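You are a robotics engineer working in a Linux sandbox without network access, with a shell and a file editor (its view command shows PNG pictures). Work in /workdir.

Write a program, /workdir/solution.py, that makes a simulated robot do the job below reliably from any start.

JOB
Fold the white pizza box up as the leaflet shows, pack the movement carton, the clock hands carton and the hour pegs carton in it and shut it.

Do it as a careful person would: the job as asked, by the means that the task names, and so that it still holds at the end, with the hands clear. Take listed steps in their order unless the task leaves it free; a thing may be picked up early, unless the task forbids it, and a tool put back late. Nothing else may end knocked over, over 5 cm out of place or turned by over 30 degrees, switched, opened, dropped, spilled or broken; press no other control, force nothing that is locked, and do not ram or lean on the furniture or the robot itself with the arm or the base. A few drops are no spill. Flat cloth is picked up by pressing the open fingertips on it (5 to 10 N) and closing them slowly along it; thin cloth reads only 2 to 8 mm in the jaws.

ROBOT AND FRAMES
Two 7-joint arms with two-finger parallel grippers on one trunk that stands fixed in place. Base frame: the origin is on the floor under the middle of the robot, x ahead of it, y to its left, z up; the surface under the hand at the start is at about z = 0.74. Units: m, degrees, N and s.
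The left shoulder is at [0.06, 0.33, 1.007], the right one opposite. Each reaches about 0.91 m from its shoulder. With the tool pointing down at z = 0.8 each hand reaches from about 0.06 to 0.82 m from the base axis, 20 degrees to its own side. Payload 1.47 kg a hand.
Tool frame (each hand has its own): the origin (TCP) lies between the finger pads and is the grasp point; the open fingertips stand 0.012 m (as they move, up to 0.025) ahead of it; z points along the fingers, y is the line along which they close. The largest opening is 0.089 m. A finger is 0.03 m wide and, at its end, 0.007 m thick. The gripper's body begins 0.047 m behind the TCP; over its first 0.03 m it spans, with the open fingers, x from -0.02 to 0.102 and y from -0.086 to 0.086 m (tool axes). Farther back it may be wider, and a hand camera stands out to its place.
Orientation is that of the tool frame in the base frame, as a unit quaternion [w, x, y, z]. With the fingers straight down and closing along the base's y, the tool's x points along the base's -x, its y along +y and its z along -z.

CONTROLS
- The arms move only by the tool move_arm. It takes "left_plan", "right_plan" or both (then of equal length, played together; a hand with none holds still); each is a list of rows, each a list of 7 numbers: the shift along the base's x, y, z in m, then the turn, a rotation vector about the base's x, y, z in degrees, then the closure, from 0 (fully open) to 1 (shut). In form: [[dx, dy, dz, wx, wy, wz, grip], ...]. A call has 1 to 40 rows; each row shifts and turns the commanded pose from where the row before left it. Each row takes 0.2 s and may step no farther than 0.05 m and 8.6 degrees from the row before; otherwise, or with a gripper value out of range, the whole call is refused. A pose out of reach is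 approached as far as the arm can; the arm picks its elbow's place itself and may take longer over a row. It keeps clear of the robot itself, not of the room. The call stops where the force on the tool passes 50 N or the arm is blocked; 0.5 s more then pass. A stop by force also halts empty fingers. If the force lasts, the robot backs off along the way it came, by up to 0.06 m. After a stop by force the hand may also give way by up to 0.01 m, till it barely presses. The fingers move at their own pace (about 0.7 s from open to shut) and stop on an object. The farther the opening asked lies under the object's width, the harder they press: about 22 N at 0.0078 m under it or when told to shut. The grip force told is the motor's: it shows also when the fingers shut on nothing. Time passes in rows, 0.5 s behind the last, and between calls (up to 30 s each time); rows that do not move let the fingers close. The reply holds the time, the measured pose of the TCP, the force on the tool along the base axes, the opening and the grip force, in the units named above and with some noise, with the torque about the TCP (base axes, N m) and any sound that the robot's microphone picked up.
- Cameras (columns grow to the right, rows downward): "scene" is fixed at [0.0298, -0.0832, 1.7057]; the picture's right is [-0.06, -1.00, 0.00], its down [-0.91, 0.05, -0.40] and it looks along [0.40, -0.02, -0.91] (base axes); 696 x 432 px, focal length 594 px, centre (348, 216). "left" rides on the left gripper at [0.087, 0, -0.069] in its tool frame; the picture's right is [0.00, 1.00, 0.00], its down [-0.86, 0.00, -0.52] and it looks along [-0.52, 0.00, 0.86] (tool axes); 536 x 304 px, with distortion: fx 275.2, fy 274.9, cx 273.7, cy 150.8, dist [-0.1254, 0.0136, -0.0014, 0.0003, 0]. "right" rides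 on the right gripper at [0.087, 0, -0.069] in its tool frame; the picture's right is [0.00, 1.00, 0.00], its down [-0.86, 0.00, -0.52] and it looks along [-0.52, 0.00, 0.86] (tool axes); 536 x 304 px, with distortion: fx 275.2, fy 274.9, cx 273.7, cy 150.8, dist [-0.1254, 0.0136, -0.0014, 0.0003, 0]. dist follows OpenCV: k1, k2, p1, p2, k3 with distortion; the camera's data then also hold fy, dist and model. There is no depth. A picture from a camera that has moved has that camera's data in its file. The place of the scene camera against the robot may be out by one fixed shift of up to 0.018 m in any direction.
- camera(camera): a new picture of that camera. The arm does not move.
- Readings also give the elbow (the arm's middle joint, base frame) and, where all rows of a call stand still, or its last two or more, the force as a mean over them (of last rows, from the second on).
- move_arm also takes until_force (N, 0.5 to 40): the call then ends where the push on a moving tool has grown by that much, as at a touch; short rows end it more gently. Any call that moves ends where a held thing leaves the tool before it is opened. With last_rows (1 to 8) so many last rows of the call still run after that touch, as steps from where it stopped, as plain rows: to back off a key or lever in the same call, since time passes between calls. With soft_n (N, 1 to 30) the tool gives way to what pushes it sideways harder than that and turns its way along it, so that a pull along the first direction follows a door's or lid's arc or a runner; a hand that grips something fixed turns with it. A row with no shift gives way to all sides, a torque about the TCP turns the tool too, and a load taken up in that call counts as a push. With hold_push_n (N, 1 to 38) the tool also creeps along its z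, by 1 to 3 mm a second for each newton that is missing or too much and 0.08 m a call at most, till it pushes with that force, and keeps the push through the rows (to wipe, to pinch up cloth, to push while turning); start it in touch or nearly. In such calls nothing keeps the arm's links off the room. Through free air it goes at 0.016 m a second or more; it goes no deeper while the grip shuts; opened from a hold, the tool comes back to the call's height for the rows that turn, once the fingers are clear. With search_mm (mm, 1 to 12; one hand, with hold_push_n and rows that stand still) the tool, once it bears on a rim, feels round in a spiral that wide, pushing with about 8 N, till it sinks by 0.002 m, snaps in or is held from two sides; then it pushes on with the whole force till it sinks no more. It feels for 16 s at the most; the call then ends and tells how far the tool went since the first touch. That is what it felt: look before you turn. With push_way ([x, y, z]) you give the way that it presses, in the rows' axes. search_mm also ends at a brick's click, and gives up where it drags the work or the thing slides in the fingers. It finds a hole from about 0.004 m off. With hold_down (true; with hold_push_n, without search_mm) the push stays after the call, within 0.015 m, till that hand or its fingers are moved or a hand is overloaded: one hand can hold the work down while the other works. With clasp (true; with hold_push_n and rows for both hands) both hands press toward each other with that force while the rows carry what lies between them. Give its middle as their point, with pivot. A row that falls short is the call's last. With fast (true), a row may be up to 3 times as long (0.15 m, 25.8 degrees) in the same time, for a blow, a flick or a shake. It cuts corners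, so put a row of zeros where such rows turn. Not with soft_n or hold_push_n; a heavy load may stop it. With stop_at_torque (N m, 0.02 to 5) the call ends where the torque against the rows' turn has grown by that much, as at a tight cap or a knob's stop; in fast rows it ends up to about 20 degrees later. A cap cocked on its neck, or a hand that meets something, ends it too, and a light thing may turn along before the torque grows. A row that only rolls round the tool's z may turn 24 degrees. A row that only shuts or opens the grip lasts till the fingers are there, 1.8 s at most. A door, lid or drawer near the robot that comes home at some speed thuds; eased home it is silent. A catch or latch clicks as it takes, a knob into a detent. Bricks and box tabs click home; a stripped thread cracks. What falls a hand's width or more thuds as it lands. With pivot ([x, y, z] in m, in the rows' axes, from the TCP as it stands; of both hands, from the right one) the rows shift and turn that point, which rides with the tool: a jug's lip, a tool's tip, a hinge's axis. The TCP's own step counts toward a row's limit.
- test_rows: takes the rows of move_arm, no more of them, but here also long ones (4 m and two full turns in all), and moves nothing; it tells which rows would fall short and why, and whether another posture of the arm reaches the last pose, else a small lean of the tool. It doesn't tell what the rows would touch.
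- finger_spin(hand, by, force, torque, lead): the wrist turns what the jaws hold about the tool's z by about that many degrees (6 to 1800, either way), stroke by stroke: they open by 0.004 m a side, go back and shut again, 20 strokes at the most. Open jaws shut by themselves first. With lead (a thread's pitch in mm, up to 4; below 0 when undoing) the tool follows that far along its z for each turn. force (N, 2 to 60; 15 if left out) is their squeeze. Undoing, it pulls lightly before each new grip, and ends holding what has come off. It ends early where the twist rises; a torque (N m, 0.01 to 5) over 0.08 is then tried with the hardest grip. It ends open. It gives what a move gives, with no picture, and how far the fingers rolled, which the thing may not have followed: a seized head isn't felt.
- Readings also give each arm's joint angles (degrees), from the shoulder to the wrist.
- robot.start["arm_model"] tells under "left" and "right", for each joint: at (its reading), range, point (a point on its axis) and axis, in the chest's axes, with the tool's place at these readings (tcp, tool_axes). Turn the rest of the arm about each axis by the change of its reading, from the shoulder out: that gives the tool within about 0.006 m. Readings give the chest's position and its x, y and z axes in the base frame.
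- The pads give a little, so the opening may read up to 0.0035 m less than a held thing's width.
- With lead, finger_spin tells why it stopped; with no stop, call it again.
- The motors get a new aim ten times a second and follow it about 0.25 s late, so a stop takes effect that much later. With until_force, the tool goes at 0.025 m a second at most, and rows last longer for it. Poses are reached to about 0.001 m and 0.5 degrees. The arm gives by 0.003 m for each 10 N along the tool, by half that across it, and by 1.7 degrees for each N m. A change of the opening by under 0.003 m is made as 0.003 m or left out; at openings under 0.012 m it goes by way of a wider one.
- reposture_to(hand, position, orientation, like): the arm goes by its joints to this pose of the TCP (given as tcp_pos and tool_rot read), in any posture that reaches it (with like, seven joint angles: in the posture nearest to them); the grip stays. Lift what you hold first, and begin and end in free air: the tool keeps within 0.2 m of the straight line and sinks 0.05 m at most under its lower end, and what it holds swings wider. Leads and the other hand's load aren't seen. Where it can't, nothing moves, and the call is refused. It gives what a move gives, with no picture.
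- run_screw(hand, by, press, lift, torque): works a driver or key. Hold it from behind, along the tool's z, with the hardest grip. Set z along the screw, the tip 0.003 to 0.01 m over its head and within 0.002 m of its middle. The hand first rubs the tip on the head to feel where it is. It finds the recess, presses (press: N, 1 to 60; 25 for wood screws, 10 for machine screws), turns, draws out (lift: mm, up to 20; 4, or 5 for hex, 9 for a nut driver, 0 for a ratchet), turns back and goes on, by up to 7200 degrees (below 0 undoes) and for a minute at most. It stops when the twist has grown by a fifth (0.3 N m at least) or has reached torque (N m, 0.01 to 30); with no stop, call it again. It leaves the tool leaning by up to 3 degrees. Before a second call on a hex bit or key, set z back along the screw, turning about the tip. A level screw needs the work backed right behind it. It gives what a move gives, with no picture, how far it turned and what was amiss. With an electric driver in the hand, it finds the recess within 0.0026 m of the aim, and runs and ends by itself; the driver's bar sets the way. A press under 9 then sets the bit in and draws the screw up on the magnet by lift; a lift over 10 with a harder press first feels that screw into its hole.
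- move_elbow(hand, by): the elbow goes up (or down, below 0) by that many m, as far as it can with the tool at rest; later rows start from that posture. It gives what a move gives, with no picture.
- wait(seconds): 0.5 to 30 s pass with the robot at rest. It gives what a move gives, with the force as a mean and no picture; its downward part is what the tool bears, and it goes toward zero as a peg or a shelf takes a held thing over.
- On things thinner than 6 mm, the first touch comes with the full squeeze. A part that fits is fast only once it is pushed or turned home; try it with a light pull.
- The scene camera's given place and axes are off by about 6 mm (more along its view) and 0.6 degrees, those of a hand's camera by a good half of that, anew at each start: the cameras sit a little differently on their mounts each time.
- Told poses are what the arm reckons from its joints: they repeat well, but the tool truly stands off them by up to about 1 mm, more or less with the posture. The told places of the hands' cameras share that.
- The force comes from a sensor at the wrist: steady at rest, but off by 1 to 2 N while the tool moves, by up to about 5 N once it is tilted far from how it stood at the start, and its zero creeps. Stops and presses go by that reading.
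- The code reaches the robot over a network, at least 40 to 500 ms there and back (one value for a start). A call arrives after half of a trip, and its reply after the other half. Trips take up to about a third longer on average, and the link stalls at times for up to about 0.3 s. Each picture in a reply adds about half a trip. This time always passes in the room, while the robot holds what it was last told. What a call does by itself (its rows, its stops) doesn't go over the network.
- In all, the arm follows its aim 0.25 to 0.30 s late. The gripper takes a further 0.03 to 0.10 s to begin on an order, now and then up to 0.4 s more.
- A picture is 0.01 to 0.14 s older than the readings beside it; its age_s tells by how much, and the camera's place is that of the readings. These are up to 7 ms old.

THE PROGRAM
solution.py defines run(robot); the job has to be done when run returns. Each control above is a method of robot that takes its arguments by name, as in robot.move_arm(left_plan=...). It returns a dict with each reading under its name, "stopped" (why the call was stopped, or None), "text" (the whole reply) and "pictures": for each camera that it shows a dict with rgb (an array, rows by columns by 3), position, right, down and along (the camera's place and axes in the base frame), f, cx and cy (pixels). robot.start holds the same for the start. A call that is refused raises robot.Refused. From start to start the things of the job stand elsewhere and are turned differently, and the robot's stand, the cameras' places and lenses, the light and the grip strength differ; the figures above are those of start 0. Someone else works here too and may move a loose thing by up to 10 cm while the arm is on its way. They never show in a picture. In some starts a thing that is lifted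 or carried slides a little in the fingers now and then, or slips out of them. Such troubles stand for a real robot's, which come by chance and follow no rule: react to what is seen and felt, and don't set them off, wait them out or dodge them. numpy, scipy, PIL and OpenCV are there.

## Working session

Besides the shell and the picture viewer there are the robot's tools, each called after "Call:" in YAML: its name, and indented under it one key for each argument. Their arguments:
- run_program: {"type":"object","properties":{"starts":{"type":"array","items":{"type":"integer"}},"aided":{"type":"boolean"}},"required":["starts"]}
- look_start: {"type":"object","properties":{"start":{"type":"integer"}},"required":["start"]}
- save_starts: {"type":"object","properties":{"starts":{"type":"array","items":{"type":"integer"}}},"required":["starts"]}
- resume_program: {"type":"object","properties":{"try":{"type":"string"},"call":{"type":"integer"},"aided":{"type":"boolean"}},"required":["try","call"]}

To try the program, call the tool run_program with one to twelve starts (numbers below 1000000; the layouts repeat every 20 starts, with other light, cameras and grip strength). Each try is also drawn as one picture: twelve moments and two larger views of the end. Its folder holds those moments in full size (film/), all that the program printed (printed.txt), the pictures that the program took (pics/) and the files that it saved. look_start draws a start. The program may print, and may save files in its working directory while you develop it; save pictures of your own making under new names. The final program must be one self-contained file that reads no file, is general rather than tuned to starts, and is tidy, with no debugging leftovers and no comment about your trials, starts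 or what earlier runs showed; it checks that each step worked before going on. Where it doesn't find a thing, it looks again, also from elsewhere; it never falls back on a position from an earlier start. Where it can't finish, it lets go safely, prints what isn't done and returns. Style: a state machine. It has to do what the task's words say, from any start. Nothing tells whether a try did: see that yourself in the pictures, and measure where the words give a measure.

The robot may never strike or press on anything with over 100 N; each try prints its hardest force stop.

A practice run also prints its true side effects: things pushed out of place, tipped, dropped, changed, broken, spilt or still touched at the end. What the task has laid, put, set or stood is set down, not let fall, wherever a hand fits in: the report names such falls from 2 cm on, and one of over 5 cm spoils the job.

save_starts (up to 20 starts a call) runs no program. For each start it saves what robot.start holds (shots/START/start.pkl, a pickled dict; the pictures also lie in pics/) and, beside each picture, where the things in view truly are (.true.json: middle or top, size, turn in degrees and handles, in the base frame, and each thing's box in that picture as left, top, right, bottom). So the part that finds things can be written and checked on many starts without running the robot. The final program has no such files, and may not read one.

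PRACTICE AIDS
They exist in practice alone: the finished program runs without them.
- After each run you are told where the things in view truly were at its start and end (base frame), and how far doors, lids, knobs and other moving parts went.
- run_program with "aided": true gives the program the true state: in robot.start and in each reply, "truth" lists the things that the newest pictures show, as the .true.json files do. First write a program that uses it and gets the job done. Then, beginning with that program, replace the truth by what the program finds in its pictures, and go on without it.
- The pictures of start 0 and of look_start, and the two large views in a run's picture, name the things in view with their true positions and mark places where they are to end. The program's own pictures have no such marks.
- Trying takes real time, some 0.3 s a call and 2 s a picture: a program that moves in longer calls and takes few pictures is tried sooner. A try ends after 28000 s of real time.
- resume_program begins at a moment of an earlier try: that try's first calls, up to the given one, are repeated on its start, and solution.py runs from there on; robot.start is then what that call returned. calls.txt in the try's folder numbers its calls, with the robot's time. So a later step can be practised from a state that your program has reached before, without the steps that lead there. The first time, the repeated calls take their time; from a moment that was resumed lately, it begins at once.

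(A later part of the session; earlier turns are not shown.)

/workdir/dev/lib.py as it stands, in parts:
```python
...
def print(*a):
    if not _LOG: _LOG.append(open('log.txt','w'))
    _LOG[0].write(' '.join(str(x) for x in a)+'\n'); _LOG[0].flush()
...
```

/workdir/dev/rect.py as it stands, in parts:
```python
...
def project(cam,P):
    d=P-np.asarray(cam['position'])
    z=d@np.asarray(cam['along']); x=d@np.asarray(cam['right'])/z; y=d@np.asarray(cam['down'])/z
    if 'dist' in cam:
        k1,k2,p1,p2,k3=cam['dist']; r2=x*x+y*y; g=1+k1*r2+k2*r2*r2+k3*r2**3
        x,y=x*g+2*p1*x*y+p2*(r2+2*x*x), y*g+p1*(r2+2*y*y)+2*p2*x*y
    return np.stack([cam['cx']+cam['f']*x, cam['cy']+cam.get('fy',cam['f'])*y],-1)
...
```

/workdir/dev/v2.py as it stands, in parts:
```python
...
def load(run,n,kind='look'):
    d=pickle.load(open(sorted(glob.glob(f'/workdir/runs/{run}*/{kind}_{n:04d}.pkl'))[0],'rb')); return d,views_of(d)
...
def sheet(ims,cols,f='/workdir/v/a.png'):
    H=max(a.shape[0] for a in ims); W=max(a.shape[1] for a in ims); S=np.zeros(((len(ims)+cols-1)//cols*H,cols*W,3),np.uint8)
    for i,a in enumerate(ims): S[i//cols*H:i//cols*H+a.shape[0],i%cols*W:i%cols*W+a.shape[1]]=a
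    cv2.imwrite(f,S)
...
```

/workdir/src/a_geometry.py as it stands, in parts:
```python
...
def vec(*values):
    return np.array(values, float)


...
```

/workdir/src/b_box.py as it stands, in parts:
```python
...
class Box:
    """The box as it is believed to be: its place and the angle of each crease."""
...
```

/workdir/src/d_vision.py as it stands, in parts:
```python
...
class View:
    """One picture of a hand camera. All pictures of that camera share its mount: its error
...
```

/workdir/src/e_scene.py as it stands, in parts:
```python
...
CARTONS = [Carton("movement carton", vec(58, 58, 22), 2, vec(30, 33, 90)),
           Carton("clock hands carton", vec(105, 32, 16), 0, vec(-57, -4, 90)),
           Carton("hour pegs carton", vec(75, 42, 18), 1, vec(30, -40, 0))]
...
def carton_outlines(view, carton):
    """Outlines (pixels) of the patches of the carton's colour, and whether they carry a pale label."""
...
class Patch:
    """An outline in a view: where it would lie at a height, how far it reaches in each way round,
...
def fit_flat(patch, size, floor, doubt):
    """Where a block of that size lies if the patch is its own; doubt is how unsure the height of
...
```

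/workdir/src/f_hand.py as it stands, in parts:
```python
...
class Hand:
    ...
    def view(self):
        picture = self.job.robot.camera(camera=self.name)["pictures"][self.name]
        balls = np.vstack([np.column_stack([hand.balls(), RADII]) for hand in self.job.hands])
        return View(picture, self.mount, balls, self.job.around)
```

```bash
cd /workdir; cat src/f_hand.py src/g_plan.py
```

```text
# ---------------------------------------------------------------- moving a hand

JOINT_STIFFNESS = vec(1500, 1500, 1000, 1000, 1000, 800, 800)
TOOL_GIVE = vec(0.15, 0.15, 0.3)
REST_POSTURE = [-32, -20, 0, 130, 0, 45, 0]
MOST_BEND = 29  # an arm that gives by much more than this counts as blocked


class Hand:
    """One arm. play() takes poses in world axes; everything else is in the box's axes."""

    def __init__(self, job, name):
        self.job, self.name = job, name
        self.model = job.robot.start["arm_model"][name]
        self.chest = vec(*job.robot.start["chest position"]) * 1000 - TABLE
        self.shoulder = self.chest + vec(*self.model["point"][1]) * 1000
        self.side = np.sign(self.shoulder[1])
        self.mount = np.zeros(8)
        self.opening = min(self.told.opening, FULL_OPENING)
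        self.holding = False

    @property
    def other(self):
        return next(hand for hand in self.job.hands if hand is not self)

    def reading(self, key):
        return np.array(self.job.reply[f"{self.name}_{key}"], float)

    @property
    def told(self):
        axes = Rotation.from_quat(np.roll(self.reading("tool_rot"), -1)).as_matrix()
        return Pose(self.reading("tcp_pos") * 1000 - TABLE, axes, float(self.reading("width")) * 1000)

    @property
    def now(self):
        return self.told.shifted(vec(*self.mount[6:], 0))

    def is_near(self, pose):
        return (np.linalg.norm(pose.tcp - self.now.tcp) < 12 and pose.opening == self.opening
                and np.linalg.norm(turn_of(pose.axes @ self.now.axes.T)) < 4)

    def grips(self, width):
        return abs(self.told.opening - width) < 5 and self.reading("grasp_force") > 4

    def joints(self):
        """A point on each joint's axis and that axis, as the arm stands."""
        axes, origin, points, ways = np.eye(3), self.chest, [], []
        for angle, at, point, axis in zip(self.reading("joint angles"), self.model["at"],
                                          np.array(self.model["point"]) * 1000, unit(np.array(self.model["axis"]))):
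            points.append(axes @ point + origin)
            ways.append(axes @ axis)
            axes = axes @ turn(axis, angle - at)
            origin = points[-1] - axes @ point
        return np.array(points), np.array(ways)

    def balls(self):
        points = self.joints()[0]
        return arm_balls(*self.now, points[5], points[3])

    def roll(self):
        aside = (self.joints()[0][5] - self.now.tcp) @ self.now.axes
        return heading_of(-aside)

    def raise_elbow(self):
        """The elbow drifts aside as the arm moves; bring it back up, where plans take it to be."""
        if np.linalg.norm(arm_posture(self.shoulder, *self.now[:2])[1] - self.joints()[0][3]) > 50:
            self.job.call("move_elbow", hand=self.name, by=0.2)

    def unflip(self, pose):
        """If the wrist has flipped over, draw the hand back and take the arm by its joints to a pose
        in the posture that plans take it to have."""
        if abs(wrap(self.roll() - arm_posture(self.shoulder, *self.now[:2])[2])) < 85:
            return
        with contextlib.suppress(Trouble):
            high = raised(self.world_aim(), 230)
            self.play([high, high.shifted(X * min(0, 330 - high.tcp[0]))])
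        self.job.call("reposture_to", hand=self.name, position=((pose.tcp + TABLE) / 1000).tolist(),
                      orientation=np.roll(Rotation.from_matrix(pose.axes).as_quat(), 1).tolist(), like=REST_POSTURE)

    def bearing(self, point):
        return heading_of(point - self.shoulder)

    def compliance(self):
        """The mm that the tool gives for each N on it, in world axes."""
        points, ways = self.joints()
        levers, axes = np.cross(ways, self.now.tip() - points).T, self.now.axes
        return 1.05 * ((levers / JOINT_STIFFNESS) @ levers.T / 1000 + (axes * TOOL_GIVE) @ axes.T)

    def world_aim(self):
        """The commanded pose: where the tool would stand if nothing pushed it."""
        force = self.reading("force")
        bend = self.compliance() @ force if np.linalg.norm(force) > 1.6 else 0
        return self.now.shifted(-bend).opened(self.opening)

    def play(self, poses, step=40, swing=8, start=None, carrying=False, **options):
        """Move through poses in rows of at most step mm and swing degrees, as steps from start if
        that is given. True if the move ended at a touch that was asked for."""
        last, rows = start or self.world_aim(), []
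        for pose in poses:
            shift, rotation = pose.tcp - last.tcp, turn_of(pose.axes @ last.axes.T)
            count = max(1, math.ceil(max(np.linalg.norm(shift) / step, np.linalg.norm(rotation) / swing) - 1e-6))
            grip = np.clip(1 - pose.opening / FULL_OPENING, 0, 1)
            rows += [[*map(float, [*shift / count / 1000, *rotation / count, grip])]] * count
            last = pose
        self.opening, self.holding = last.opening, options.get("hold_down", False)
        while rows:
            reply = self.job.call("move_arm", **{f"{self.name}_plan": rows[:40]}, **options)
            stopped = reply["stopped"] or ""
            short = "".join(reply[key] for key in reply if "out of reach" in key)
            if short or "blocked" in stopped:
                self.job.planner.shun(self, last, "other arm" in short)
                raise Trouble(f"the {self.name} hand fell short in {short}" if short else stopped)
            if "as was asked" in stopped:
                return True
            if stopped and (carrying or "left the tool" not in stopped):
                raise Trouble(stopped)
            rows = rows[int(re.search(r"row (\d+)", stopped).group(1)) if stopped else 40:]
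        return False

    @property
    def place(self):
        return self.job.box.place

    @property
    def pose(self):
        return self.now.in_local(self.place)

    @property
    def aim(self):
        return self.world_aim().in_local(self.place)

    @property
    def force(self):
        return self.reading("force") @ turn(Z, self.place[2])

    def give(self, force):
        axes = turn(Z, self.place[2])
        return axes.T @ self.compliance() @ axes @ force

    def move(self, poses, start=None, push=None, **options):
        """Move through poses; with push, the hand also creeps on till it pushes with that force."""
        if push is not None:
            options.update(hold_push_n=float(np.linalg.norm(push)),
                           push_way=[*map(float, turn(Z, self.place[2]) @ unit(push))])
        return self.play([pose.in_world(self.place) for pose in poses],
                         start=start and start.in_world(self.place), **options)

    def shift(self, by, **options):
        return self.move([self.aim.shifted(by)], **options)

    def obstructed(self, pose):
        """The trouble of not getting down to a pose. Unless that is new, later plans avoid the pose."""
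        if self.job.tries > 1:
            self.job.planner.shun(self, pose.in_world(self.place))
        return Trouble(f"the {self.name} hand met something on its way down")

    def lower_to(self, pose):
        """Come down to a pose that should be in free air, ready to stop on anything in the way."""
        for _ in range(2):
            if not self.move([pose], step=10, until_force=6):
                return
        raise self.obstructed(pose)

    def touch_down(self, pose, force=3, step=3):
        """Feel for the surface that the hand should meet at a pose. A moving arm may read a force
        in free air, so a touch well above the pose only counts if it comes again and again."""
        for _ in range(4):
            if not self.move([pose.shifted(-9 * Z)], step=step, until_force=force):
                raise Trouble(f"the {self.name} hand felt nothing under it")
            if self.pose.tcp[2] < pose.tcp[2] + 2:
                return
        raise self.obstructed(pose)

    def come_down_on(self, pose):
        self.move([withdrawn(pose, 65)])
        self.lower_to(withdrawn(pose, 18))
        self.touch_down(pose, force=4, step=4)

    def press(self, force, rows, **options):
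        """Press straight down from a touch. Creeping all the way up to a force overshoots, so most
        of it is built up by bending the arm."""
        way, force = -unit(self.give(Z)), min(force, MOST_BEND / np.linalg.norm(self.give(Z)))
        for share in (0.4, 0.9):
            self.shift(self.give(-Z * max(share * force - self.force[2], 0)), step=4)
        self.move([self.aim] * rows, push=-force * way[2] * way, **options)

    def hold(self, pose, force):
        """Press the box down with the fingertips and keep pressing."""
        self.come_down_on(pose)
        self.press(force, 3, hold_down=True)

    def lift_off(self):
        """Take the push off before drawing back, so that nothing is dragged along."""
        pose = self.now.opened(self.opening)
        self.play([pose, pose, pose.shifted(8 * Z), withdrawn(pose.shifted(8 * Z))])

    def retreat(self):
        """Let go of whatever the hand was doing, and take it up out of the way."""
        if self.holding:
            self.lift_off()
        elif self.now.tip()[2] < HOVER - 10:
            pose = self.now.opened(self.opening)
            if self.opening < self.now.opening - 3:
                pose = pose.opened(min(self.now.opening + 12, FULL_OPENING))
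                self.play([pose] * 3)
            self.play([raised(pose)], step=15)

    def view(self):
        picture = self.job.robot.camera(camera=self.name)["pictures"][self.name]
        balls = np.vstack([np.column_stack([hand.balls(), RADII]) for hand in self.job.hands])
        return View(picture, self.mount, balls, self.job.around)


# ---------------------------------------------------------------- choosing hands, places and routes

AMPLE = 24
HOVER = 125
Choice = namedtuple("Choice", "hand poses cost detail")
Plan = namedtuple("Plan", "score margin place work hold")


def raised(pose, height=HOVER):
    return pose.shifted(Z * max(0, height - pose.tip()[2]))


def withdrawn(pose, height=HOVER):
    """A pose drawn back along the fingers till their tips are that high."""
    return pose.shifted(pose.axes[:, 2] / pose.axes[2, 2] * max(0, height - pose.tip()[2]))


def sweep(start, goal, twist):
    """Poses from start to goal that roll about the tool's axis by about that twist."""
    tilt = np.cross(start.axes[:, 2], goal.axes[:, 2])
    angle = math.degrees(math.atan2(np.linalg.norm(tilt), start.axes[:, 2] @ goal.axes[:, 2]))
    rest = (turn(unit(tilt), angle) @ start.axes).T @ goal.axes
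    twist += wrap(heading_of(rest[:, 0]) - twist)
    count = math.ceil(max(np.linalg.norm(goal.tcp - start.tcp) / 45, math.hypot(angle, twist) / 7.9, 1))
    return [Pose(start.tcp + (goal.tcp - start.tcp) * share,
                 turn(unit(tilt), angle * share) @ start.axes @ turn(Z, twist * share), goal.opening)
            for share in np.arange(1, count + 1) / count]


class Planner:
    """Judges poses by their margin: the mm by which they keep clear of limits and obstacles."""

    def __init__(self, job):
        self.job = job
        self.wariness = 0  # further mm that the arms keep between them
        self.shunned = []

    def shun(self, hand, pose, met_other_arm=False):
        """Keep plans away from a pose in world axes that the hand did not get to."""
        self.shunned.append((hand, arm_balls(*pose, pose.tcp, pose.tcp)[:HAND]))
        self.wariness += 25 * met_other_arm

    def margins(self, hand, poses, places=np.zeros((1, 3)), passing=False):
        """For poses in box axes, at each place of the box: margins, and the arm's balls."""
        turns = np.array([turn(Z, yaw) for yaw in places[:, 2]])
        tcps, axes, openings = map(np.array, zip(*poses))
        tcps = tcps @ turns.transpose(0, 2, 1) + (places * (1, 1, 0))[:, None]
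        axes = turns[:, None] @ axes
        wrist, elbow, _, slack = arm_posture(hand.shoulder, tcps, axes, 180 if passing else 145)
        balls = arm_balls(tcps, axes, np.broadcast_to(openings, slack.shape), wrist, elbow)
        gaps = [np.linalg.norm((balls - other.shoulder)[..., :2], axis=-1) - 65 for other in self.job.hands]
        gaps = [np.where(np.arange(len(RADII)) < HAND, gap, 1e3) for gap in gaps]
        if self.job.around:
            leaflet, low = self.job.around.room(balls)
            on_table = np.where(balls[..., 2] < 15, balls[..., 0] - self.job.around.edge + 20, 1e3)
            gaps += [leaflet, low + 5, on_table]
        for failed in (failed for owner, failed in self.shunned if owner is hand and not passing):
            slack = np.minimum(slack, np.linalg.norm(balls[..., :HAND, :] - failed, axis=-1).max(-1) / 2 - 10)
        return np.minimum(slack + 20 * passing, (np.minimum.reduce(gaps) - RADII).min(-1)), balls

    def reach(self, hand, poses):
        """The margin of poses in world axes, whatever low things lie on the table."""
        tcps, axes, openings = map(np.array, zip(*poses))
        wrist, elbow, _, slack = arm_posture(hand.shoulder, tcps, axes)
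        return min(slack.min(), (self.job.around.room(arm_balls(tcps, axes, openings, wrist, elbow))[0] - RADII).min())

    def clearance(self, hand, pose):
        """The margin of a pose in world axes, with the other hand where it is."""
        margins, balls = self.margins(hand, [pose])
        return min(margins.min(), arm_gap(balls, hand.other.balls()).min())

    def margins_of(self, choices, places):
        return np.column_stack([self.margins(c.hand, c.poses, places)[0].min(1) for c in choices])

    def best_at(self, place, works, holds):
        """The best way to work, and to hold with the other hand, with the box at this place."""
        best = Plan(-np.inf, -np.inf, place, None, None)
        for worker in self.job.hands:
            options = [hold for hold in holds if hold.hand is not worker]
            if options:
                poses = [pose for hold in options for pose in hold.poses]
                held, held_balls = self.margins(options[0].hand, poses, place[None])
                held, costs = held.reshape(len(options), -1).min(1), vec(*(hold.cost for hold in options))
                held_balls = held_balls.reshape(len(options), -1, len(RADII), 3)
            for work in (work for work in works if work.hand is worker):
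                margin, balls = self.margins(worker, work.poses, place[None])
                margin, hold, cost = min(margin.min(), AMPLE), None, work.cost
                if holds:
                    useful = np.flatnonzero(np.minimum(held, margin) - costs - cost > best.score) if options else []
                    if not len(useful):
                        continue
                    gaps = 0.7 * (arm_gap(held_balls[useful], balls).reshape(len(useful), -1).min(1) - self.wariness)
                    both = np.minimum(np.minimum(held[useful], gaps), margin)
                    k = (both - costs[useful]).argmax()
                    margin, hold, cost = both[k], options[useful[k]], cost + costs[useful[k]]
                if margin - cost > best.score:
                    best = Plan(margin - cost, margin, place, work, hold)
        return best

    def free_places(self):
        """Places to which the box can slide straight without meeting anything or tipping."""
        box, around = self.job.box, self.job.around
        outline = box.but(place=(0, 0, 0)).points()[::3]

        def room(place):
            leaflet, low = around.room(to_world(place, outline))
            return min(leaflet.min(), low.min())

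        least = min(room(box.place) - 1, 14)
        places = []
        for place in itertools.product(np.arange(110, 310, 15) + around.edge, range(-380, 60, 20), range(-24, 25, 8)):
            change = place - box.place
            change[2] = wrap(change[2])
            if (to_world(place, -140 * Y)[0] > around.edge + 90 and room(place) > 20
                    and all(room(box.place + share * change) > least for share in (0.1, 0.25, 0.5, 0.75))):
                places.append(place)
        return np.array(places).reshape(-1, 3)

    def best(self, works, holds):
        """The best plan, with the box where it lies if that is good enough."""
        here = self.job.box.place
        best = self.best_at(here, works, holds)
        places = self.free_places() if best.margin < 8 else []
        if len(places):
            trouble = 6 + np.linalg.norm((places - here) * (1, 1, 3), axis=1) / 40
            bounds = (self.margins_of(works, places).clip(max=AMPLE) - [w.cost for w in works]).max(1) - trouble
            for i in np.argsort(-bounds)[:250]:
                if bounds[i] <= best.score or best.margin > 18:
                    break
                plan = self.best_at(places[i], works, holds)
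                if plan.score - trouble[i] > best.score:
                    best = plan._replace(score=plan.score - trouble[i])
        return best

    def route(self, hand, start, roll, goal, other_balls, height=None):
        """Margin and poses of the best way from start to goal, by default high over the box."""
        tallest = max(outline[:, 2].max() for outline in self.job.box.outlines()) if self.job.box else 0
        height = height or max(HOVER - 15, tallest + 40)
        first, last = raised(start, height), raised(goal, height)
        twist = roll - arm_posture(hand.shoulder, *last[:2])[2]
        routes = [sweep(first, last, twist)]
        for via in (vec(400, last.tcp[1], height + 70), vec(420, hand.side * 300, height + 90)):
            there, turned = (Pose(via, turn(Z, hand.bearing(via) - hand.bearing(end.tcp)) @ end.axes, end.opening)
                             for end in (first, last))
            routes.append(sweep(first, there, 0) + sweep(there, turned, twist) + sweep(turned, last, 0))
        judged = []
        for cost, poses in enumerate(routes):
            poses = [first, *poses, goal]
            margins, balls = self.margins(hand, poses, passing=True)
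            margin = min(margins.min(), arm_gap(balls, other_balls).min(), AMPLE)
            judged.append((margin - 5 * cost, poses))
        return max(judged, key=lambda entry: entry[0])

    def routes(self, goals):
        """Moves, one hand at a time, that bring hands to their goals (world axes); a hand that is
        in the way goes aside first."""
        left, right = self.job.hands
        rests = {hand: self.job.rest_pose(hand) for hand in self.job.hands if not hand.holding}
        best = (-np.inf, [])
        for aside in ([], [left], [right], [left, right], [right, left]):
            if best[0] > 10 or any(hand not in rests for hand in aside):
                continue
            for order in itertools.permutations(goals):
                state = {hand: (hand.world_aim(), hand.roll(), hand.balls()) for hand in self.job.hands}
                score, moves = AMPLE, []
                for hand, goal in [(hand, rests[hand]) for hand in aside] + [(hand, goals[hand]) for hand in order]:
                    margin, poses = self.route(hand, *state[hand][:2], goal, state[hand.other][2])
                    wrist, elbow, roll, _ = arm_posture(hand.shoulder, *goal[:2])
                    state[hand] = (goal, roll, arm_balls(*goal, wrist, elbow))
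                    score = min(score, margin)
                    moves.append((hand, poses))
                if score - 2 * len(aside) > best[0]:
                    best = (score - 2 * len(aside), moves)
        if best[0] < -30:
            raise Trouble("there is no clear way for the hands")
        return best[1]
```

```bash
cd /workdir; sed -n 330,372p src/i_job.py; cat src/d_vision.py | sed -n 1,110p; cat dev/ed.py dev/v2.py dev/evalsurvey.py | head -120
```

```text
        check()
    if wall() < 75:
        return False
    job.expect(strip_guesses())
    thickness, height = lock_strip(hand, strip, (0,) if job.tries == 1 else (0, 45, -45))
    check()
    return thickness < 13 and height < 52.5 and wall() > 85 and (job.clicks >= 2 or job.tries > 2)


FINGER_PROFILE = ((0, 4), (7, 10), (13, 10), (16, 42))  # mm out from the pad, mm back from the tip
Pick = namedtuple("Pick", "carton hand place width spare pose")


def grip_pose(place, height, opening, lean=0):
    along = heading(place[2])
    return Pose.of_tip((*place[:2], height), tool_axes(along, along, -lean), min(opening, FULL_OPENING))


def grips(seen, quarter, spare):
    """Poses astride a carton, each with a cost. The hand leans with one that lies askew as far as
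    it can, and may take it off its middle."""
    width, across = seen.size[1 - quarter % 2], seen.axes @ heading(90 * quarter + 90)
    yaw = heading_of(across) - 90
    if not seen.askew:
        return [(grip_pose((*seen.place[:2], yaw), seen.floor + 5, width + spare), 0)]
    tilt = heading_of((seen.axes[2, 2], -seen.axes[:, 2] @ heading(yaw)))
    opening, along = np.ptp(seen.corners @ heading(yaw + 90)) + spare, heading(yaw) * cos(tilt) + Z * sin(tilt)
    poses = []
    for lean, off in itertools.product({np.clip(tilt, -8, most) for most in (35, 22, 8)}, (0, -10, 10)):
        x, y, height = seen.middle + off * along
        pose = grip_pose((x, y, yaw), height, opening, lean)
        poses.append((pose.shifted(4 * pose.axes[:, 2]), abs(tilt - lean) / 2 + abs(off) + 90 * abs(across[2])))
    return poses


def finger_room(job, carton, pose):
    """How far the fingers at a pose in world axes keep from the walls and from the other cartons."""
    points = np.array([pose.tip((x, side * (pose.opening / 2 + out), -back))
                       for out, back in FINGER_PROFILE for x in (-15, -5, 5, 15) for side in (1, -1)])
    gaps, low = [job.box.distance(points).min() - HALF_CARD], points[:-8]
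    for other in CARTONS:
        if other is not carton and other.name in job.cartons:
            place, _, size, *_ = job.cartons[other.name]
# ---------------------------------------------------------------- pictures

WOOD = vec(1, 0.81, 0.62)


class View:
    """One picture of a hand camera. All pictures of that camera share its mount: its error
    against the hand (a shift and a turn in camera axes), then the arm's error in x and y."""

    def __init__(self, picture, mount, balls, around=None):
        self.rgb = picture["rgb"].astype(np.float32)
        self.mount = mount
        self.position = vec(*picture["position"]) * 1000 - TABLE
        self.axes = np.array([picture[key] for key in ("right", "down", "along")])
        self.focal = vec(picture["f"], picture.get("fy", picture["f"]))
        self.centre = vec(picture["cx"], picture["cy"])
        self.dist = vec(*picture.get("dist", [0] * 5))
        self.clear = self.clear_of(balls, around)
        self.table_edge = around.edge if around else 0
        self.red = self.rgb[..., 0].copy()
        self.wood = self.wood_colour()
        self.rgb *= np.float32(WOOD * self.wood[0] / self.wood)
        self.pale = self.rgb[..., 2] - np.float32(WOOD[2]) * self.red

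    def wood_colour(self):
        """The colour of the wood, which is the brownest part of the picture; it tells the cast."""
        lit = self.rgb[(self.red > 40) & (self.red < 250) & (self.clear > 0)][::7]
        green, blue = lit[:, 1:].T / lit[:, 0]
        warm = (green > 0.62) & (green < 1) & (blue < green - 0.1)
        if warm.sum() < 400:
            return 120 * WOOD
        brown = warm & (blue < 1.4 * np.sort(blue[warm])[200])
        return np.median(lit[brown, 0]) * vec(1, np.median(green[brown]), np.median(blue[brown]))

    def clear_of(self, balls, around):
        """1 where neither the robot nor the leaflet stands in the picture."""
        height, width = self.rgb.shape[:2]
        pixels = np.mgrid[1.5:width:4, 1.5:height:4].T
        rays = unit(self.rays(pixels.reshape(-1, 2)))
        offsets, radii = balls[:, :3] - self.position, balls[:, 3]
        ahead = rays @ offsets.T
        outside = np.linalg.norm(offsets, axis=1) > radii + 5
        hidden = ((dot(offsets, offsets) - ahead ** 2 < radii ** 2) & (ahead > 0) & outside).any(1)
        if around:
            hidden |= around.leaflet_hit(self.position, rays)
        small = cv2.erode((~hidden).reshape(pixels.shape[:2]).astype(np.float32), np.ones((3, 3)))
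        clear = cv2.resize(small, (width, height), interpolation=cv2.INTER_NEAREST)
        clear[:4] = clear[-4:] = clear[:, :4] = clear[:, -4:] = 0
        return clear

    @property
    def eye(self):
        return self.position + self.mount[:3] @ self.axes + vec(*self.mount[6:], 0)

    def has_table_behind(self, points):
        sight = points - self.eye
        x, y, _ = (self.eye + sight * self.eye[2] / np.maximum(-sight[:, 2:], 1e-3)).T
        return (x > self.table_edge) & (x < 1000) & (abs(y) < 700)

    def rays(self, pixels):
        flat = cv2.undistortPoints(((pixels - self.centre) / self.focal)[:, None], np.eye(3), self.dist)
        return np.column_stack([flat[:, 0], np.ones(len(pixels))]) @ turn_by(self.mount[3:6]) @ self.axes

    def project(self, points):
        """Pixels of world points; those far outside the view come out far outside the picture."""
        seen = (points - self.eye) @ (turn_by(self.mount[3:6]) @ self.axes).T
        depth = np.maximum(seen[..., 2], 1e-3)
        x, y = np.clip(seen[..., 0] / depth, -1.8, 1.8), np.clip(seen[..., 1] / depth, -1.8, 1.8)
        k1, k2, p1, p2, k3 = self.dist
        r2 = x * x + y * y
        gain = np.where(r2 < 3, 1 + k1 * r2 + k2 * r2 ** 2 + k3 * r2 ** 3, 2)
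        return self.centre + self.focal * np.stack(
            [x * gain + 2 * p1 * x * y + p2 * (r2 + 2 * x * x),
             y * gain + p1 * (r2 + 2 * y * y) + 2 * p2 * x * y], -1)


def sample(image, pixels):
    """Values of an image at a table of pixels; 0 outside."""
    if not pixels.size:
        return np.zeros(pixels.shape[:-1] + image.shape[2:])
    return cv2.remap(image, pixels.astype(np.float32), None, cv2.INTER_LINEAR)


# ---------------------------------------------------------------- fitting the box to pictures

MOUNT_DOUBTS = (4, 4, 6, 0.4, 0.4, 0.4, 2, 2)
Edges = namedtuple("Edges", "panels flat pixels normals steep")


def expected_edges(view, box):
    """Points of the box's outline where this view should show white card next to something
    duller: a cut edge, the table, or a part in shade. Normals point from white to dull."""
    axes = box.frames()[0][SAMPLE_PANEL]
    face, out = axes[:, :, 2], np.einsum("nij,nj->ni", axes, SAMPLE_OUT)
    sight = box.points() - view.eye
    pixel = np.linalg.norm(sight, axis=1) / view.focal[0]
    sight = unit(sight)
    across = unit(np.cross(sight, np.cross(face, out)))
    cut_shows = SAMPLE_CUT & (dot(out, sight) < 0) & (abs(dot(face, across)) * 2 * HALF_CARD > 1.5 * pixel)
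    toward_eye = -np.sign(dot(face, sight))
    rows = np.concatenate([np.arange(len(face)), np.flatnonzero(cut_shows)])
    sides = np.concatenate([toward_eye, -toward_eye[cut_shows]])
    flat = SAMPLE_POINT[rows] + Z * HALF_CARD * sides[:, None]
    points = box.points(SAMPLE_PANEL[rows], flat)
    pixels = view.project(points)
    keep = sample(view.clear, pixels[None])[0] > 0.99
    rows, sides, flat, points, pixels = (a[keep] for a in (rows, sides, flat, points, pixels))
    panels, cut_shows, across, face, out = (a[rows] for a in (SAMPLE_PANEL, cut_shows, across, face, out))
    dull = across * np.sign(np.where(cut_shows, -sides * dot(face, across), dot(out, across)))[:, None]
    inner, outer = (points + way * dull * pixel[rows, None] for way in (-4, 4))
import glob
def sub(f,a,b):
    f=glob.glob(f'/workdir/src/{f}*.py')[0] if len(f)==1 else f
    s=open(f).read(); assert s.count(a)>=1,(f,a); open(f,'w').write(s.replace(a,b,1))
def between(f,a,b,new):
    """replace from marker a up to (not including) marker b"""
    f=glob.glob(f'/workdir/src/{f}*.py')[0] if len(f)==1 else f
    s=open(f).read(); i=s.index(a); j=s.index(b,i+1) if b else len(s); open(f,'w').write(s[:i]+new+s[j:])
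import sys,glob,pickle,time
for f in sorted(glob.glob('/workdir/src/*.py')): exec(open(f).read())
np.set_printoptions(precision=1,suppress=True,linewidth=200)
def views_of(d):
    out=[]
    for p,m,b,*l in d['views']:
        a=None
        if l and l[0] is not None: a=Surroundings.__new__(Surroundings); a.leaflet=l[0]; a.edge=l[1] if len(l)>1 else 200
        p=dict(p); p['rgb']=cv2.imdecode(p['rgb'],1); out.append(View(p,m,b,a))
    return out
def load(run,n,kind='look'):
    d=pickle.load(open(sorted(glob.glob(f'/workdir/runs/{run}*/{kind}_{n:04d}.pkl'))[0],'rb')); return d,views_of(d)
def draw(view,box,sc=1.5,lines=False):
    im=cv2.resize((view.rgb*(0.55+0.45*view.clear[...,None]))[...,::-1].clip(0,255).astype(np.uint8),None,fx=sc,fy=sc,interpolation=cv2.INTER_CUBIC)
    if box is None: return im
    e=expected_edges(view,box); o,s=match_edges(view,e,2.5)
    for p,k in zip(e.pixels,s): cv2.circle(im,tuple(np.round(((p+.5)*sc-.5)*4).astype(int)),5,(0,255,0) if k else (0,0,255),-1,cv2.LINE_AA,2)
    return im
def sheet(ims,cols,f='/workdir/v/a.png'):
    H=max(a.shape[0] for a in ims); W=max(a.shape[1] for a in ims); S=np.zeros(((len(ims)+cols-1)//cols*H,cols*W,3),np.uint8)
    for i,a in enumerate(ims): S[i//cols*H:i//cols*H+a.shape[0],i%cols*W:i%cols*W+a.shape[1]]=a
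    cv2.imwrite(f,S)
if __name__=='__main__':
    ims=[]
    for a in sys.argv[1:]:
        run,n,*w=a.split(':'); d,vs=load(run,int(n)); w=w[0] if w else 'got'
        for v in vs:
            im=draw(v,Box(*d[w]) if d.get(w) else None); cv2.putText(im,a,(4,14),0,0.5,(0,255,255),1); ims.append(im)
    sheet(ims,2)
import sys,json; sys.path.insert(0,'/workdir/dev')
import v2
from v2 import *
def high_of(run):
    d=glob.glob(f'/workdir/runs/{run}*')[0]; fs=sorted(glob.glob(d+'/survey_*.pkl'))
    if fs:
        s=pickle.load(open(fs[0],'rb')); s['views']=s['views'][:6]; return views_of(s)
    s=pickle.load(open(sorted(glob.glob('/workdir/runs/080_start46/survey_*.pkl'))[0],'rb')); out=[]
    ps=[f for f in sorted(glob.glob(d+'/pics/*.png')) if '000_' not in f][:6]
    for f,(p,m,b,*_) in zip(ps,s['views']):
        j=json.load(open(f[:-3]+'json')); j['rgb']=cv2.imread(f)[...,::-1]; out.append(View(j,np.zeros(8),b))
    return out
if __name__=='__main__':
  ims=[]
  for run in sys.argv[1:]:
    vs=high_of(run); cov=table_map(vs); box=find_box(vs); im=np.dstack([(cov+1)*100]*3).astype(np.uint8)
    sc=[]; bp=v2.best_place
    def spy(*a,**k):
        r=bp(*a,**k); sc.append(r[0]); return r
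    v2.best_place=spy; find_box(vs)
    try:
        a=Surroundings(vs,box); im[(a.free<0)&(im[...,0]>150)]=(80,80,255); im[(a.free<0)&(im[...,0]<150)&(im[...,2]<150)]=(0,0,150)
        cv2.polylines(im,[cells(to_world(a.leaflet,rectangle(0,195,210))).astype(np.int32)],1,(0,255,0))
    except Exception as e: print(e)
    v2.best_place=bp
    print(run,np.round(sc,2).tolist(),[int(v.wood[0]) for v in vs],[round(float(v.wood[2]/v.wood[0]),2) for v in vs])
    im=np.ascontiguousarray(im[::-1,::-1]); cv2.putText(im,run,(4,14),0,0.5,(0,255,255),1); ims.append(im)
  sheet(ims,4)
```

View /workdir/v/a.png

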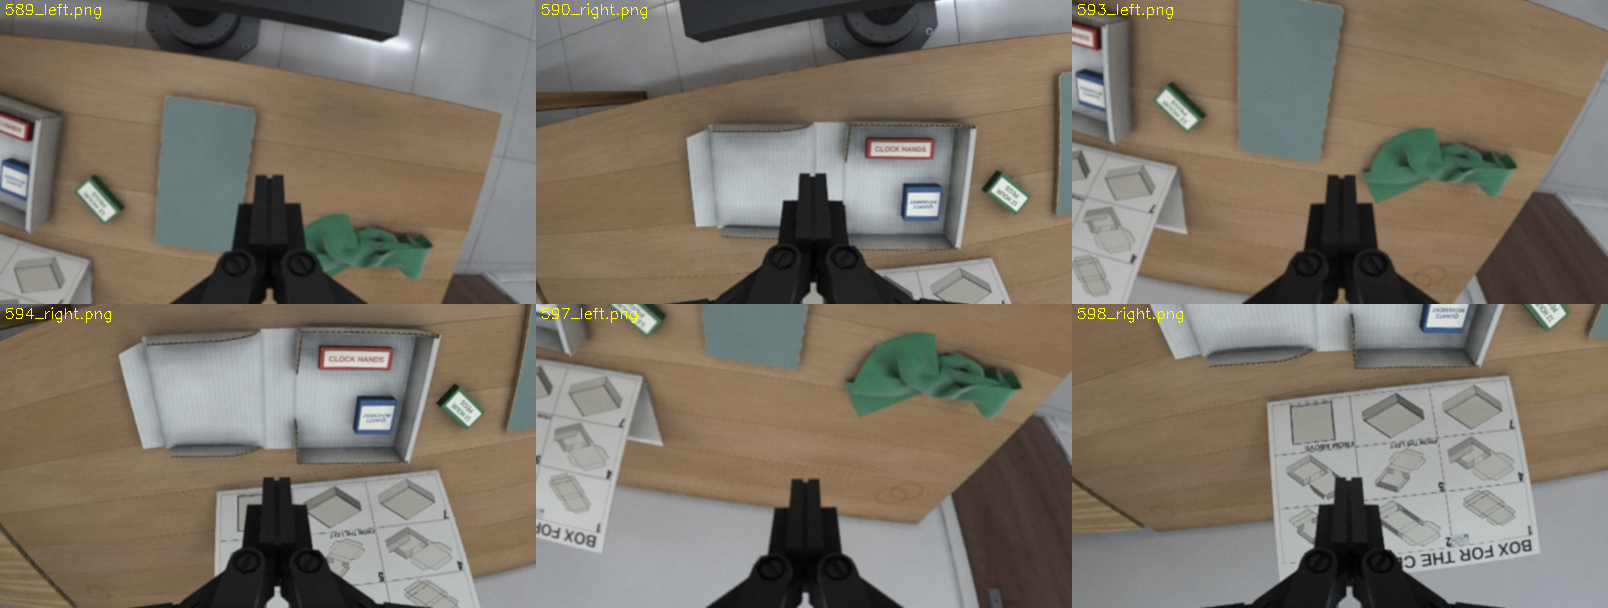

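```bash
cd /workdir/dev; export OMP_NUM_THREADS=1 OPENBLAS_NUM_THREADS=1; cat > t338.py <<'E'
import json
from v2 import *
d='/workdir/runs/114_start338/pics/'
ims=[]
for n in ['589_left','590_right','593_left','594_right']:
    j=json.load(open(d+n+'.json')); j['rgb']=cv2.imread(d+n+'.png')[...,::-1]
    v=View(j,np.zeros(8),np.array([[0,0,-1000,1.]]))
    rgb = cv2.GaussianBlur(v.rgb, (0, 0), 0.7) + 3
    red, green, blue = np.moveaxis(rgb, -1, 0)
    mask=(green > 1.18 * red) & (green > 1.11 * blue)& (rgb.max(-1) > 22)
    m2=cv2.morphologyEx(mask.astype(np.uint8), cv2.MORPH_CLOSE, np.ones((3, 3)))
    c=v.project(vec(499,21,18)).astype(int)
    print(n,c,v.wood,[(cv2.contourArea(o.astype(np.float32)),l) for o,l in carton_outlines(v,CARTONS[2])])
    sl=(slice(max(c[1]-40,0),c[1]+40),slice(max(c[0]-40,0),c[0]+40))
    ims.append(cv2.resize(v.rgb[sl][...,::-1].clip(0,255).astype(np.uint8),None,fx=5,fy=5,interpolation=cv2.INTER_NEAREST))
    ims.append(cv2.resize(np.dstack([m2[sl]*255]*3),None,fx=5,fy=5,interpolation=cv2.INTER_NEAREST))
sheet(ims,4)
E
python3 t338.py; cat ../runs/114_start338/printed.txt
```

```text
589_left [ 96 202] [135.  112.5  88.1] [(6149.0, np.True_), (335.5, np.True_)]
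590_right [477 197] [131.  110.4  86.1] [(957.5, np.True_)]
593_left [104 110] [139.  115.4  90.1] [(8003.0, np.True_), (392.5, np.True_)]
594_right [467 106] [128.  107.3  83.1] [(973.5, np.True_)]
pack the third carton: stopped in row 11 (left hand): the held thing left the tool; the commanded pose is now the measured one
pack the third carton: the hour pegs carton is not in view
pack the third carton: the hour pegs carton is not in view
pack the third carton: the hour pegs carton is not in view
pack the third carton: the hour pegs carton is not in view
pack the third carton: the hour pegs carton is not in view
pack the third carton: the hour pegs carton is not in view
pack the third carton: the hour pegs carton is not in view
Not done: pack the third carton, crease the back wall, shut the lid, take the hands away
```

View /workdir/v/a.png

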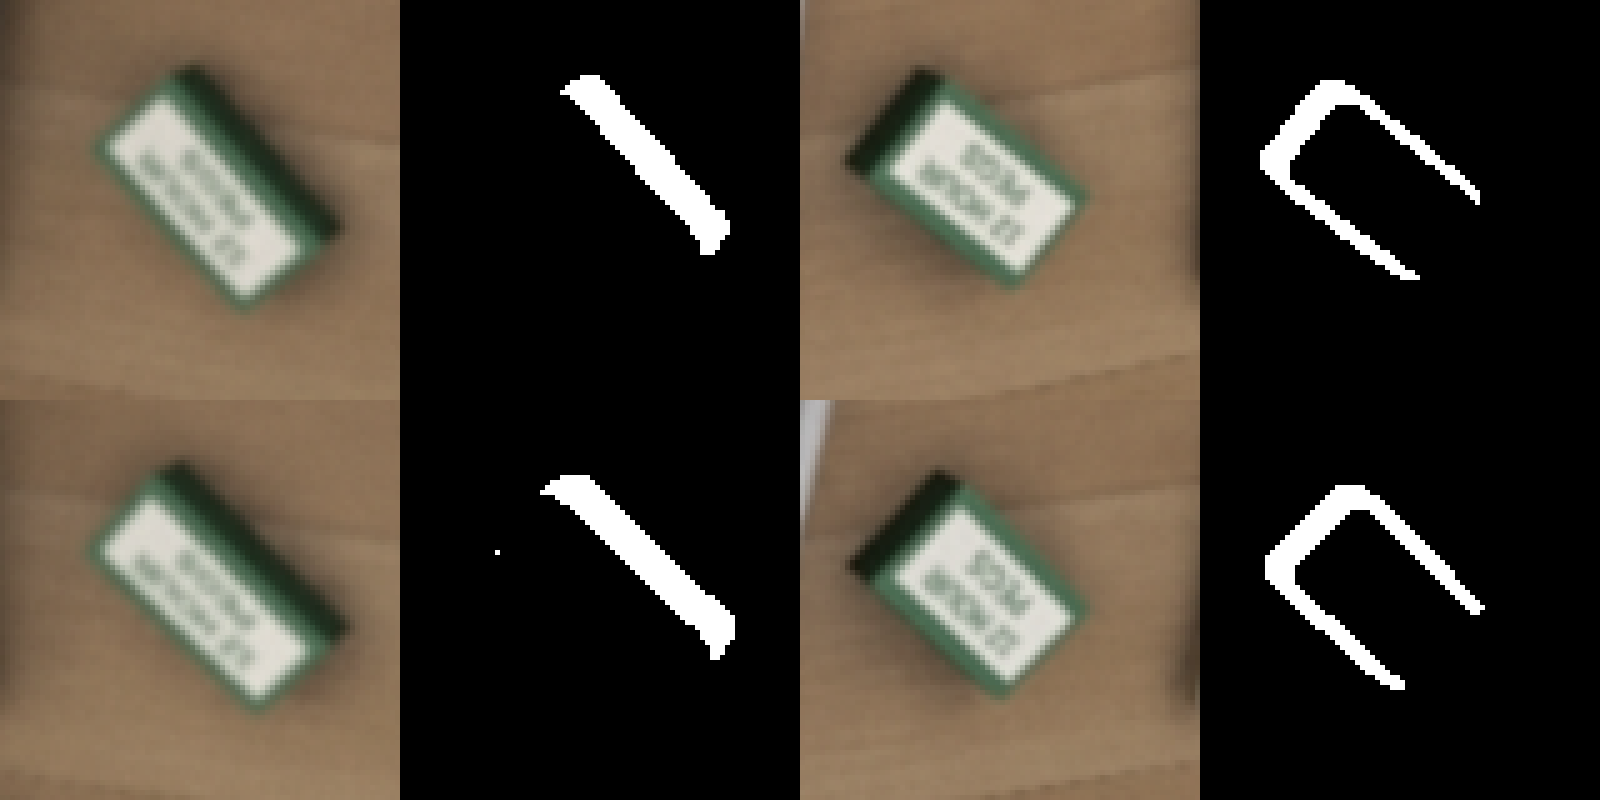

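```bash
cd /workdir/dev; export OMP_NUM_THREADS=1 OPENBLAS_NUM_THREADS=1; cat hook.py | head -120; cat build.py; cat > t338.py <<'E'
import json
from v2 import *
d='/workdir/runs/114_start338/pics/'
ims=[]
box=Box((0,-600,0))
def outl(view,k,kb=1.11):
    rgb = cv2.GaussianBlur(view.rgb, (0, 0), 0.7) + 3
    red, green, blue = np.moveaxis(rgb, -1, 0)
    mask=(green > k * red) & (green > kb * blue)& (rgb.max(-1) > 22)
    mask = cv2.morphologyEx(mask.astype(np.uint8), cv2.MORPH_CLOSE, np.ones((3, 3)))
    out=[]
    for contour in cv2.findContours(mask, cv2.RETR_EXTERNAL, cv2.CHAIN_APPROX_SIMPLE)[0]:
        hull = cv2.convexHull(contour)
        if cv2.contourArea(hull) > 300: out.append(hull[:,0].astype(float))
    return mask,out
for n in ['589_left','590_right','593_left','594_right']:
    j=json.load(open(d+n+'.json')); j['rgb']=cv2.imread(d+n+'.png')[...,::-1]
    v=View(j,np.zeros(8),np.array([[0,0,-1000,1.]]))
    for k in (1.18,1.08,1.0):
        m,os=outl(v,k)
        for o in os:
            s=fit_flat(Patch(v,box,o,8+11),CARTONS[2].size,8,5)
            if s.place is not None: print(n,k,s.place,round(s.floor,1),round(s.misfit,2))
        ims.append(np.dstack([m*255]*3))
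sheet(ims,3)
E
python3 t338.py
```

```text
# ================================================================ DEV HOOK
import pickle, base64, time, traceback, zlib
np.set_printoptions(precision=1, suppress=True, linewidth=220)
_LOG=[]
def log(*a):
    if not _LOG: _LOG.append(open('log.txt','w'))
    _LOG[0].write(' '.join(str(x) for x in a)+'\n'); _LOG[0].flush()
_print=print
def print(*a): log('PRINT',*a); _print(*a)
def _name(n): return n.replace('white pizza box ','').replace('left','far').replace('right','near').replace('lid wing','wing').replace('lid flap','flap')
def _short(n): return ''.join(w[0] for w in n.split()) if ' ' in n and n!='far wing' else {'far wing':'fwi'}.get(n,n)
class Spy:
    def __init__(s,robot):
        s.r=robot; s.start=robot.start; s.Refused=robot.Refused; s.n=OPT.get('call',0); s.T={}; s.fresh={}; s.job=None; s.t=0; s.looks=0
        if 'left_tcp_pos' not in s.start: s.start={**s.start,**robot.wait(seconds=0.5)}; s.n+=1
    def __getattr__(s,m):
        def f(**k):
            rep=getattr(s.r,m)(**k); s.n+=1
            for t in rep.get('truth') or []:
                s.T[_name(t['name'])]=t; s.fresh[_name(t['name'])]=t
            if m=='camera': return rep
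            s.t=rep.get('time',s.t)
            job=s.job; job.reply=rep
            fr=[x.name for x in traceback.extract_stack()[:-1] if x.name not in('call','play','move','shift','f','_mv2')][-1]
            t=f"  [{s.n}] {s.t:.0f} {fr}"
            for h in job.hands:
                if h.name+'_plan' in k or (m!='move_arm' and h.now.tip()[2]<100):
                    p,F=(h.pose,h.force) if job.box else (h.now,h.reading('force'))
                    t+=f" {h.name[0]}{p.tip()} F{F} w{p.opening:.0f}"+(f" mean {np.linalg.norm(rep[h.name+'_mean force']):.0f}" if 'hold_push_n' in k and h.name+'_mean force' in rep else '')
            if m=='move_elbow':
                h=[h for h in job.hands if h.name==k['hand']][0]; t+=f" {h.name} elbow off {np.linalg.norm(arm_posture(h.shoulder,*h.now[:2])[1]-h.joints()[0][3]):.0f}"
            if rep.get('stopped'): t+=' STOP '+('touch' if 'as was asked' in rep['stopped'] else rep['stopped'][:200])
            for key in rep:
                if 'heard' in key or 'reach' in key: t+=f' {key}={rep[key]}'
            if fr!='fly' or 'STOP' in t or 'reach' in t: log(t)
            return rep
        return f
def true_box(spy,belief):
    ang={n:float(spy.T[n]['now']) for n in NAMES[1:] if n in spy.T}
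    b=Box((0,0,0),belief.angles|ang); ns=[n for n in NAMES[1:] if n in spy.fresh]
    if len(ns)<3: return None
    A=b.points(np.array([NAMES.index(n) for n in ns]),np.array([PANELS[n].hinge for n in ns]))[:,:2]
    B=np.array([spy.fresh[n]['pivot'][:2] for n in ns])*1000
    w=np.array([0.05 if 'wing' in n or 'ear' in n else 1 for n in ns])[:,None]
    am,bm=(A*w).sum(0)/w.sum(),(B*w).sum(0)/w.sum(); a,c=(A-am)*w,B-bm
    yaw=math.degrees(math.atan2((a[:,0]*c[:,1]-a[:,1]*c[:,0]).sum(),(a*c).sum()))
    return b.but(place=vec(*(bm-turn(Z,yaw)[:2,:2]@am),yaw))
_View=View.__init__
def _vi(self,picture,mount,balls,around=None):
    _View(self,picture,mount,balls,around); p=dict(picture); p['rgb']=cv2.imencode('.png',p['rgb'])[1]; self.raw=(p,mount,balls,around and around.leaflet,around and around.edge)
View.__init__=_vi
_view=Hand.view
def _hv(self):
    spy=self.job.robot
    if getattr(spy,'lastview',-9)!=spy.n: spy.fresh={}
    v=_view(self); spy.lastview=spy.n; return v
Hand.view=_hv
_read=read_box
def report(spy,box,tb,names):
    d=box.place-tb.place
    return f"err {d[0]:.1f} {d[1]:.1f} {wrap(d[2]):.2f} "+' '.join(f"{_short(n)} {box.angles[n]:.0f}/{tb.angles[n]:.0f}" for n in NAMES[1:] if n in names or abs(box.angles[n]-tb.angles[n])>4)
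def read_box(views,box,guesses):
    spy=SPY[0]; t=time.process_time(); got,lead=_read(views,box,guesses); names=guesses[0] if guesses else []; t=time.process_time()-t
    tb=true_box(spy,got or box) if spy.T else None
    pickle.dump(dict(views=[v.raw for v in views],box=(box.place,box.angles),guesses=guesses,true=tb and (tb.place,tb.angles),T=spy.fresh,got=got and (got.place,got.angles)),open(f'look_{spy.n:04d}.pkl','wb'))
    if got is None: log(f' LOOK {spy.n} FAILED')
    else: log(f' LOOK {spy.n} seen {share_seen(views,got):.2f}'+(f' lead {lead:.0f}' if guesses else '')+f' moved {got.place-box.place}',report(spy,got,tb,names) if tb else ' '.join(f"{_short(n)} {got.angles[n]:.0f}" for n in names))
    return (tb,99) if OPT.get('truth') and tb else (got,lead)
_fit=fit_box
def fit_box(views,box,*a,**k):
    r=_fit(views,box,*a,**k)
    if k.get('mounts'):
        spy=SPY[0]; pickle.dump(dict(views=[v.raw for v in views],box=(box.place,box.angles),T=spy.T),open(f'survey_{spy.n:04d}.pkl','wb'))
        log(' SEEN',[tuple(int(x.sum()) for x in edge_tally([v],r,2.5))[::-1] for v in views])
    return r
_fc=find_carton
def find_carton(views,box,carton,*floors):
    s=_fc(views,box,carton,*floors); spy=SPY[0]; t=spy.T.get(carton.name)
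    pickle.dump(dict(views=[v.raw for v in views],carton=carton.name,floors=floors,box=(box.place,box.angles),T=spy.fresh),open(f'carton_{spy.n:04d}.pkl','wb'))
    log(' CARTON',spy.n,carton.name[:5],s and f'{s.place.round()} floor {s.floor:.0f} h {s.size[2]:.0f} misfit {s.misfit:.1f}',t and f"true {np.array(t['centre'])*1000-TABLE} {t['yaw']} {t['tilt']}"); return s
_fa=find_askew
def find_askew(views,box,carton,*last):
    s=_fa(views,box,carton,*last); spy=SPY[0]; t=spy.T.get(carton.name)
    pickle.dump(dict(views=[v.raw for v in views],carton=carton.name,floors=(),box=(box.place,box.angles),T=spy.fresh),open(f'carton_{spy.n:04d}.pkl','wb'))
    log(' ASKEW',spy.n,len(views),carton.name[:5],s and f'{s.middle.round()} yaw {s.place[2]:.0f} tilt {np.linalg.norm(s.tilt):.0f} h {s.size[2]:.0f} misfit {s.misfit:.1f}',t and f"true {np.array(t['centre'])*1000-TABLE} {t['yaw']} {t['tilt']}"); return s
_unflip=Hand.unflip
def _uf(self,pose):
    d=wrap(self.roll()-arm_posture(self.shoulder,*self.now[:2])[2])
    if abs(d)>35: log(f' ROLLOFF {self.name} {d:.0f}',self.reading('joint angles').round())
    return _unflip(self,pose)
Hand.unflip=_uf
_best=Planner.best
def _describe(c):
    if c is None: return '-'
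    p=c.poses[-1]; z=p.axes[:,2]
    return f"{c.hand.name} cam{math.degrees(math.atan2(p.axes[1,0],p.axes[0,0])):.0f} lean{math.degrees(math.acos(min(1,-z[2]))):.0f}@{math.degrees(math.atan2(-z[1],-z[0])):.0f} {p.tip().round()}"
def _b(self,works,holds,*a,**k):
    t=time.process_time(); p=_best(self,works,holds,*a,**k)
    log(f" PLAN margin {p.margin:.0f} box {self.job.box.place}",'' if p.place is self.job.box.place else f'-> {p.place}','work',_describe(p.work),'hold',_describe(p.hold),f'{time.process_time()-t:.1f}s'); return p
Planner.best=_b
SPY=[]
_init=Job.__init__
def _ji(self,robot):
    spy=Spy(robot); SPY.append(spy); spy.job=self; _init(self,spy)
    if OPT.get('state'):
        s=pickle.loads(zlib.decompress(base64.b64decode(OPT['state'])))
        self.box=Box(*s['box']); self.around=Surroundings.__new__(Surroundings); self.around.__dict__=s['around']; self.around.free=self.around.free.astype(np.float32)
        self.cartons={k:Sighting(*v) for k,v in s['cartons'].items()}; self.packed=s.get('packed',[]); spy.T=s['T']
        for h,m,o in zip(self.hands,s['mounts'],s['openings']): h.mount[:]=m; h.opening=o
        STATES[:]=STATES[s['index']:]
    if 'only' in OPT: STATES[:]=[x for x in STATES if _ALL.index(x.name) in (0,11,12,13)]
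    if 'last' in OPT: STATES[:]=[x for x in STATES if _ALL.index(x.name)<=OPT['last']]
Job.__init__=_ji
_ALL=[s.name for s in STATES]
def save_state(job,index):
    a=dict(job.around.__dict__); a['free']=np.round(a['free'].clip(-4,120)).astype(np.int8)
    pickle.dump(dict(index=index,call=job.robot.n,time=job.robot.t,box=(job.box.place,job.box.angles),around=a,cartons={k:tuple(v) for k,v in job.cartons.items()},T=job.robot.T,packed=job.packed,
                     mounts=[h.mount for h in job.hands],openings=[h.opening for h in job.hands],start={k:v for k,v in job.robot.start.items() if k not in('pictures','truth','text')}),open(f'state_{index:02d}.pkl','wb'))
#!/usr/bin/env python3
# build.py final | build.py [truth=1] [last=N] [tries=N] [resume=RUN:INDEX] [extra=file]
import sys,glob,pickle,base64,zlib
src=''.join(open(f).read().rstrip()+'\n\n\n' for f in sorted(glob.glob('/workdir/src/*.py'))).rstrip()+'\n'
if sys.argv[1:]!=['final']:
    opt={k:v for k,v in (a.split('=') for a in sys.argv[1:])}
    extra=opt.pop('extra',None)
    if 'resume' in opt:
        run,i=opt.pop('resume').split(':'); d=sorted(glob.glob(f'/workdir/runs/{run}*'))[0]
        s=pickle.load(open(f'{d}/state_{int(i):02d}.pkl','rb')); s.pop('start')
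        print('resume',d.split('/')[-1],'call',s['call'],'time',s['time'],[l for l in open(d+'/calls.txt') if l.split()[0]==str(s['call'])])
        opt=dict(call=s['call'])|{k:int(v) for k,v in opt.items()}|dict(state=base64.b64encode(zlib.compress(pickle.dumps(s))).decode())
    else: opt={k:int(v) for k,v in opt.items()}
    src+=f'\nOPT={opt!r}\n'+open('/workdir/dev/hook.py').read()+(open(extra).read() if extra else '')
compile(src,'solution.py','exec'); open('/workdir/solution.py','w').write(src)
589_left 1.18 [488.1  28.   44.2] -5.0 6.58
589_left 1.08 [504.5  10.5  48.1] -16.6 1.66
589_left 1.0 [500.4  15.7  48. ] -7.5 1.23
590_right 1.18 [512.8  42.2  45.3] -41.2 2.93
590_right 1.08 [505.9  32.5  45.5] -25.9 2.09
590_right 1.0 [500.2  24.3  46.3] -13.5 1.48
593_left 1.18 [487.2  30.4  51.6] 2.6 6.11
593_left 1.08 [505.7  10.8  46.9] -15.0 1.55
593_left 1.0 [500.3  16.9  47.3] -4.6 1.04
594_right 1.18 [515.6  42.5  46. ] -39.4 2.85
594_right 1.08 [509.3  33.4  45.5] -26.3 2.11
594_right 1.0 [504.7  27.   45.4] -16.5 1.65
```

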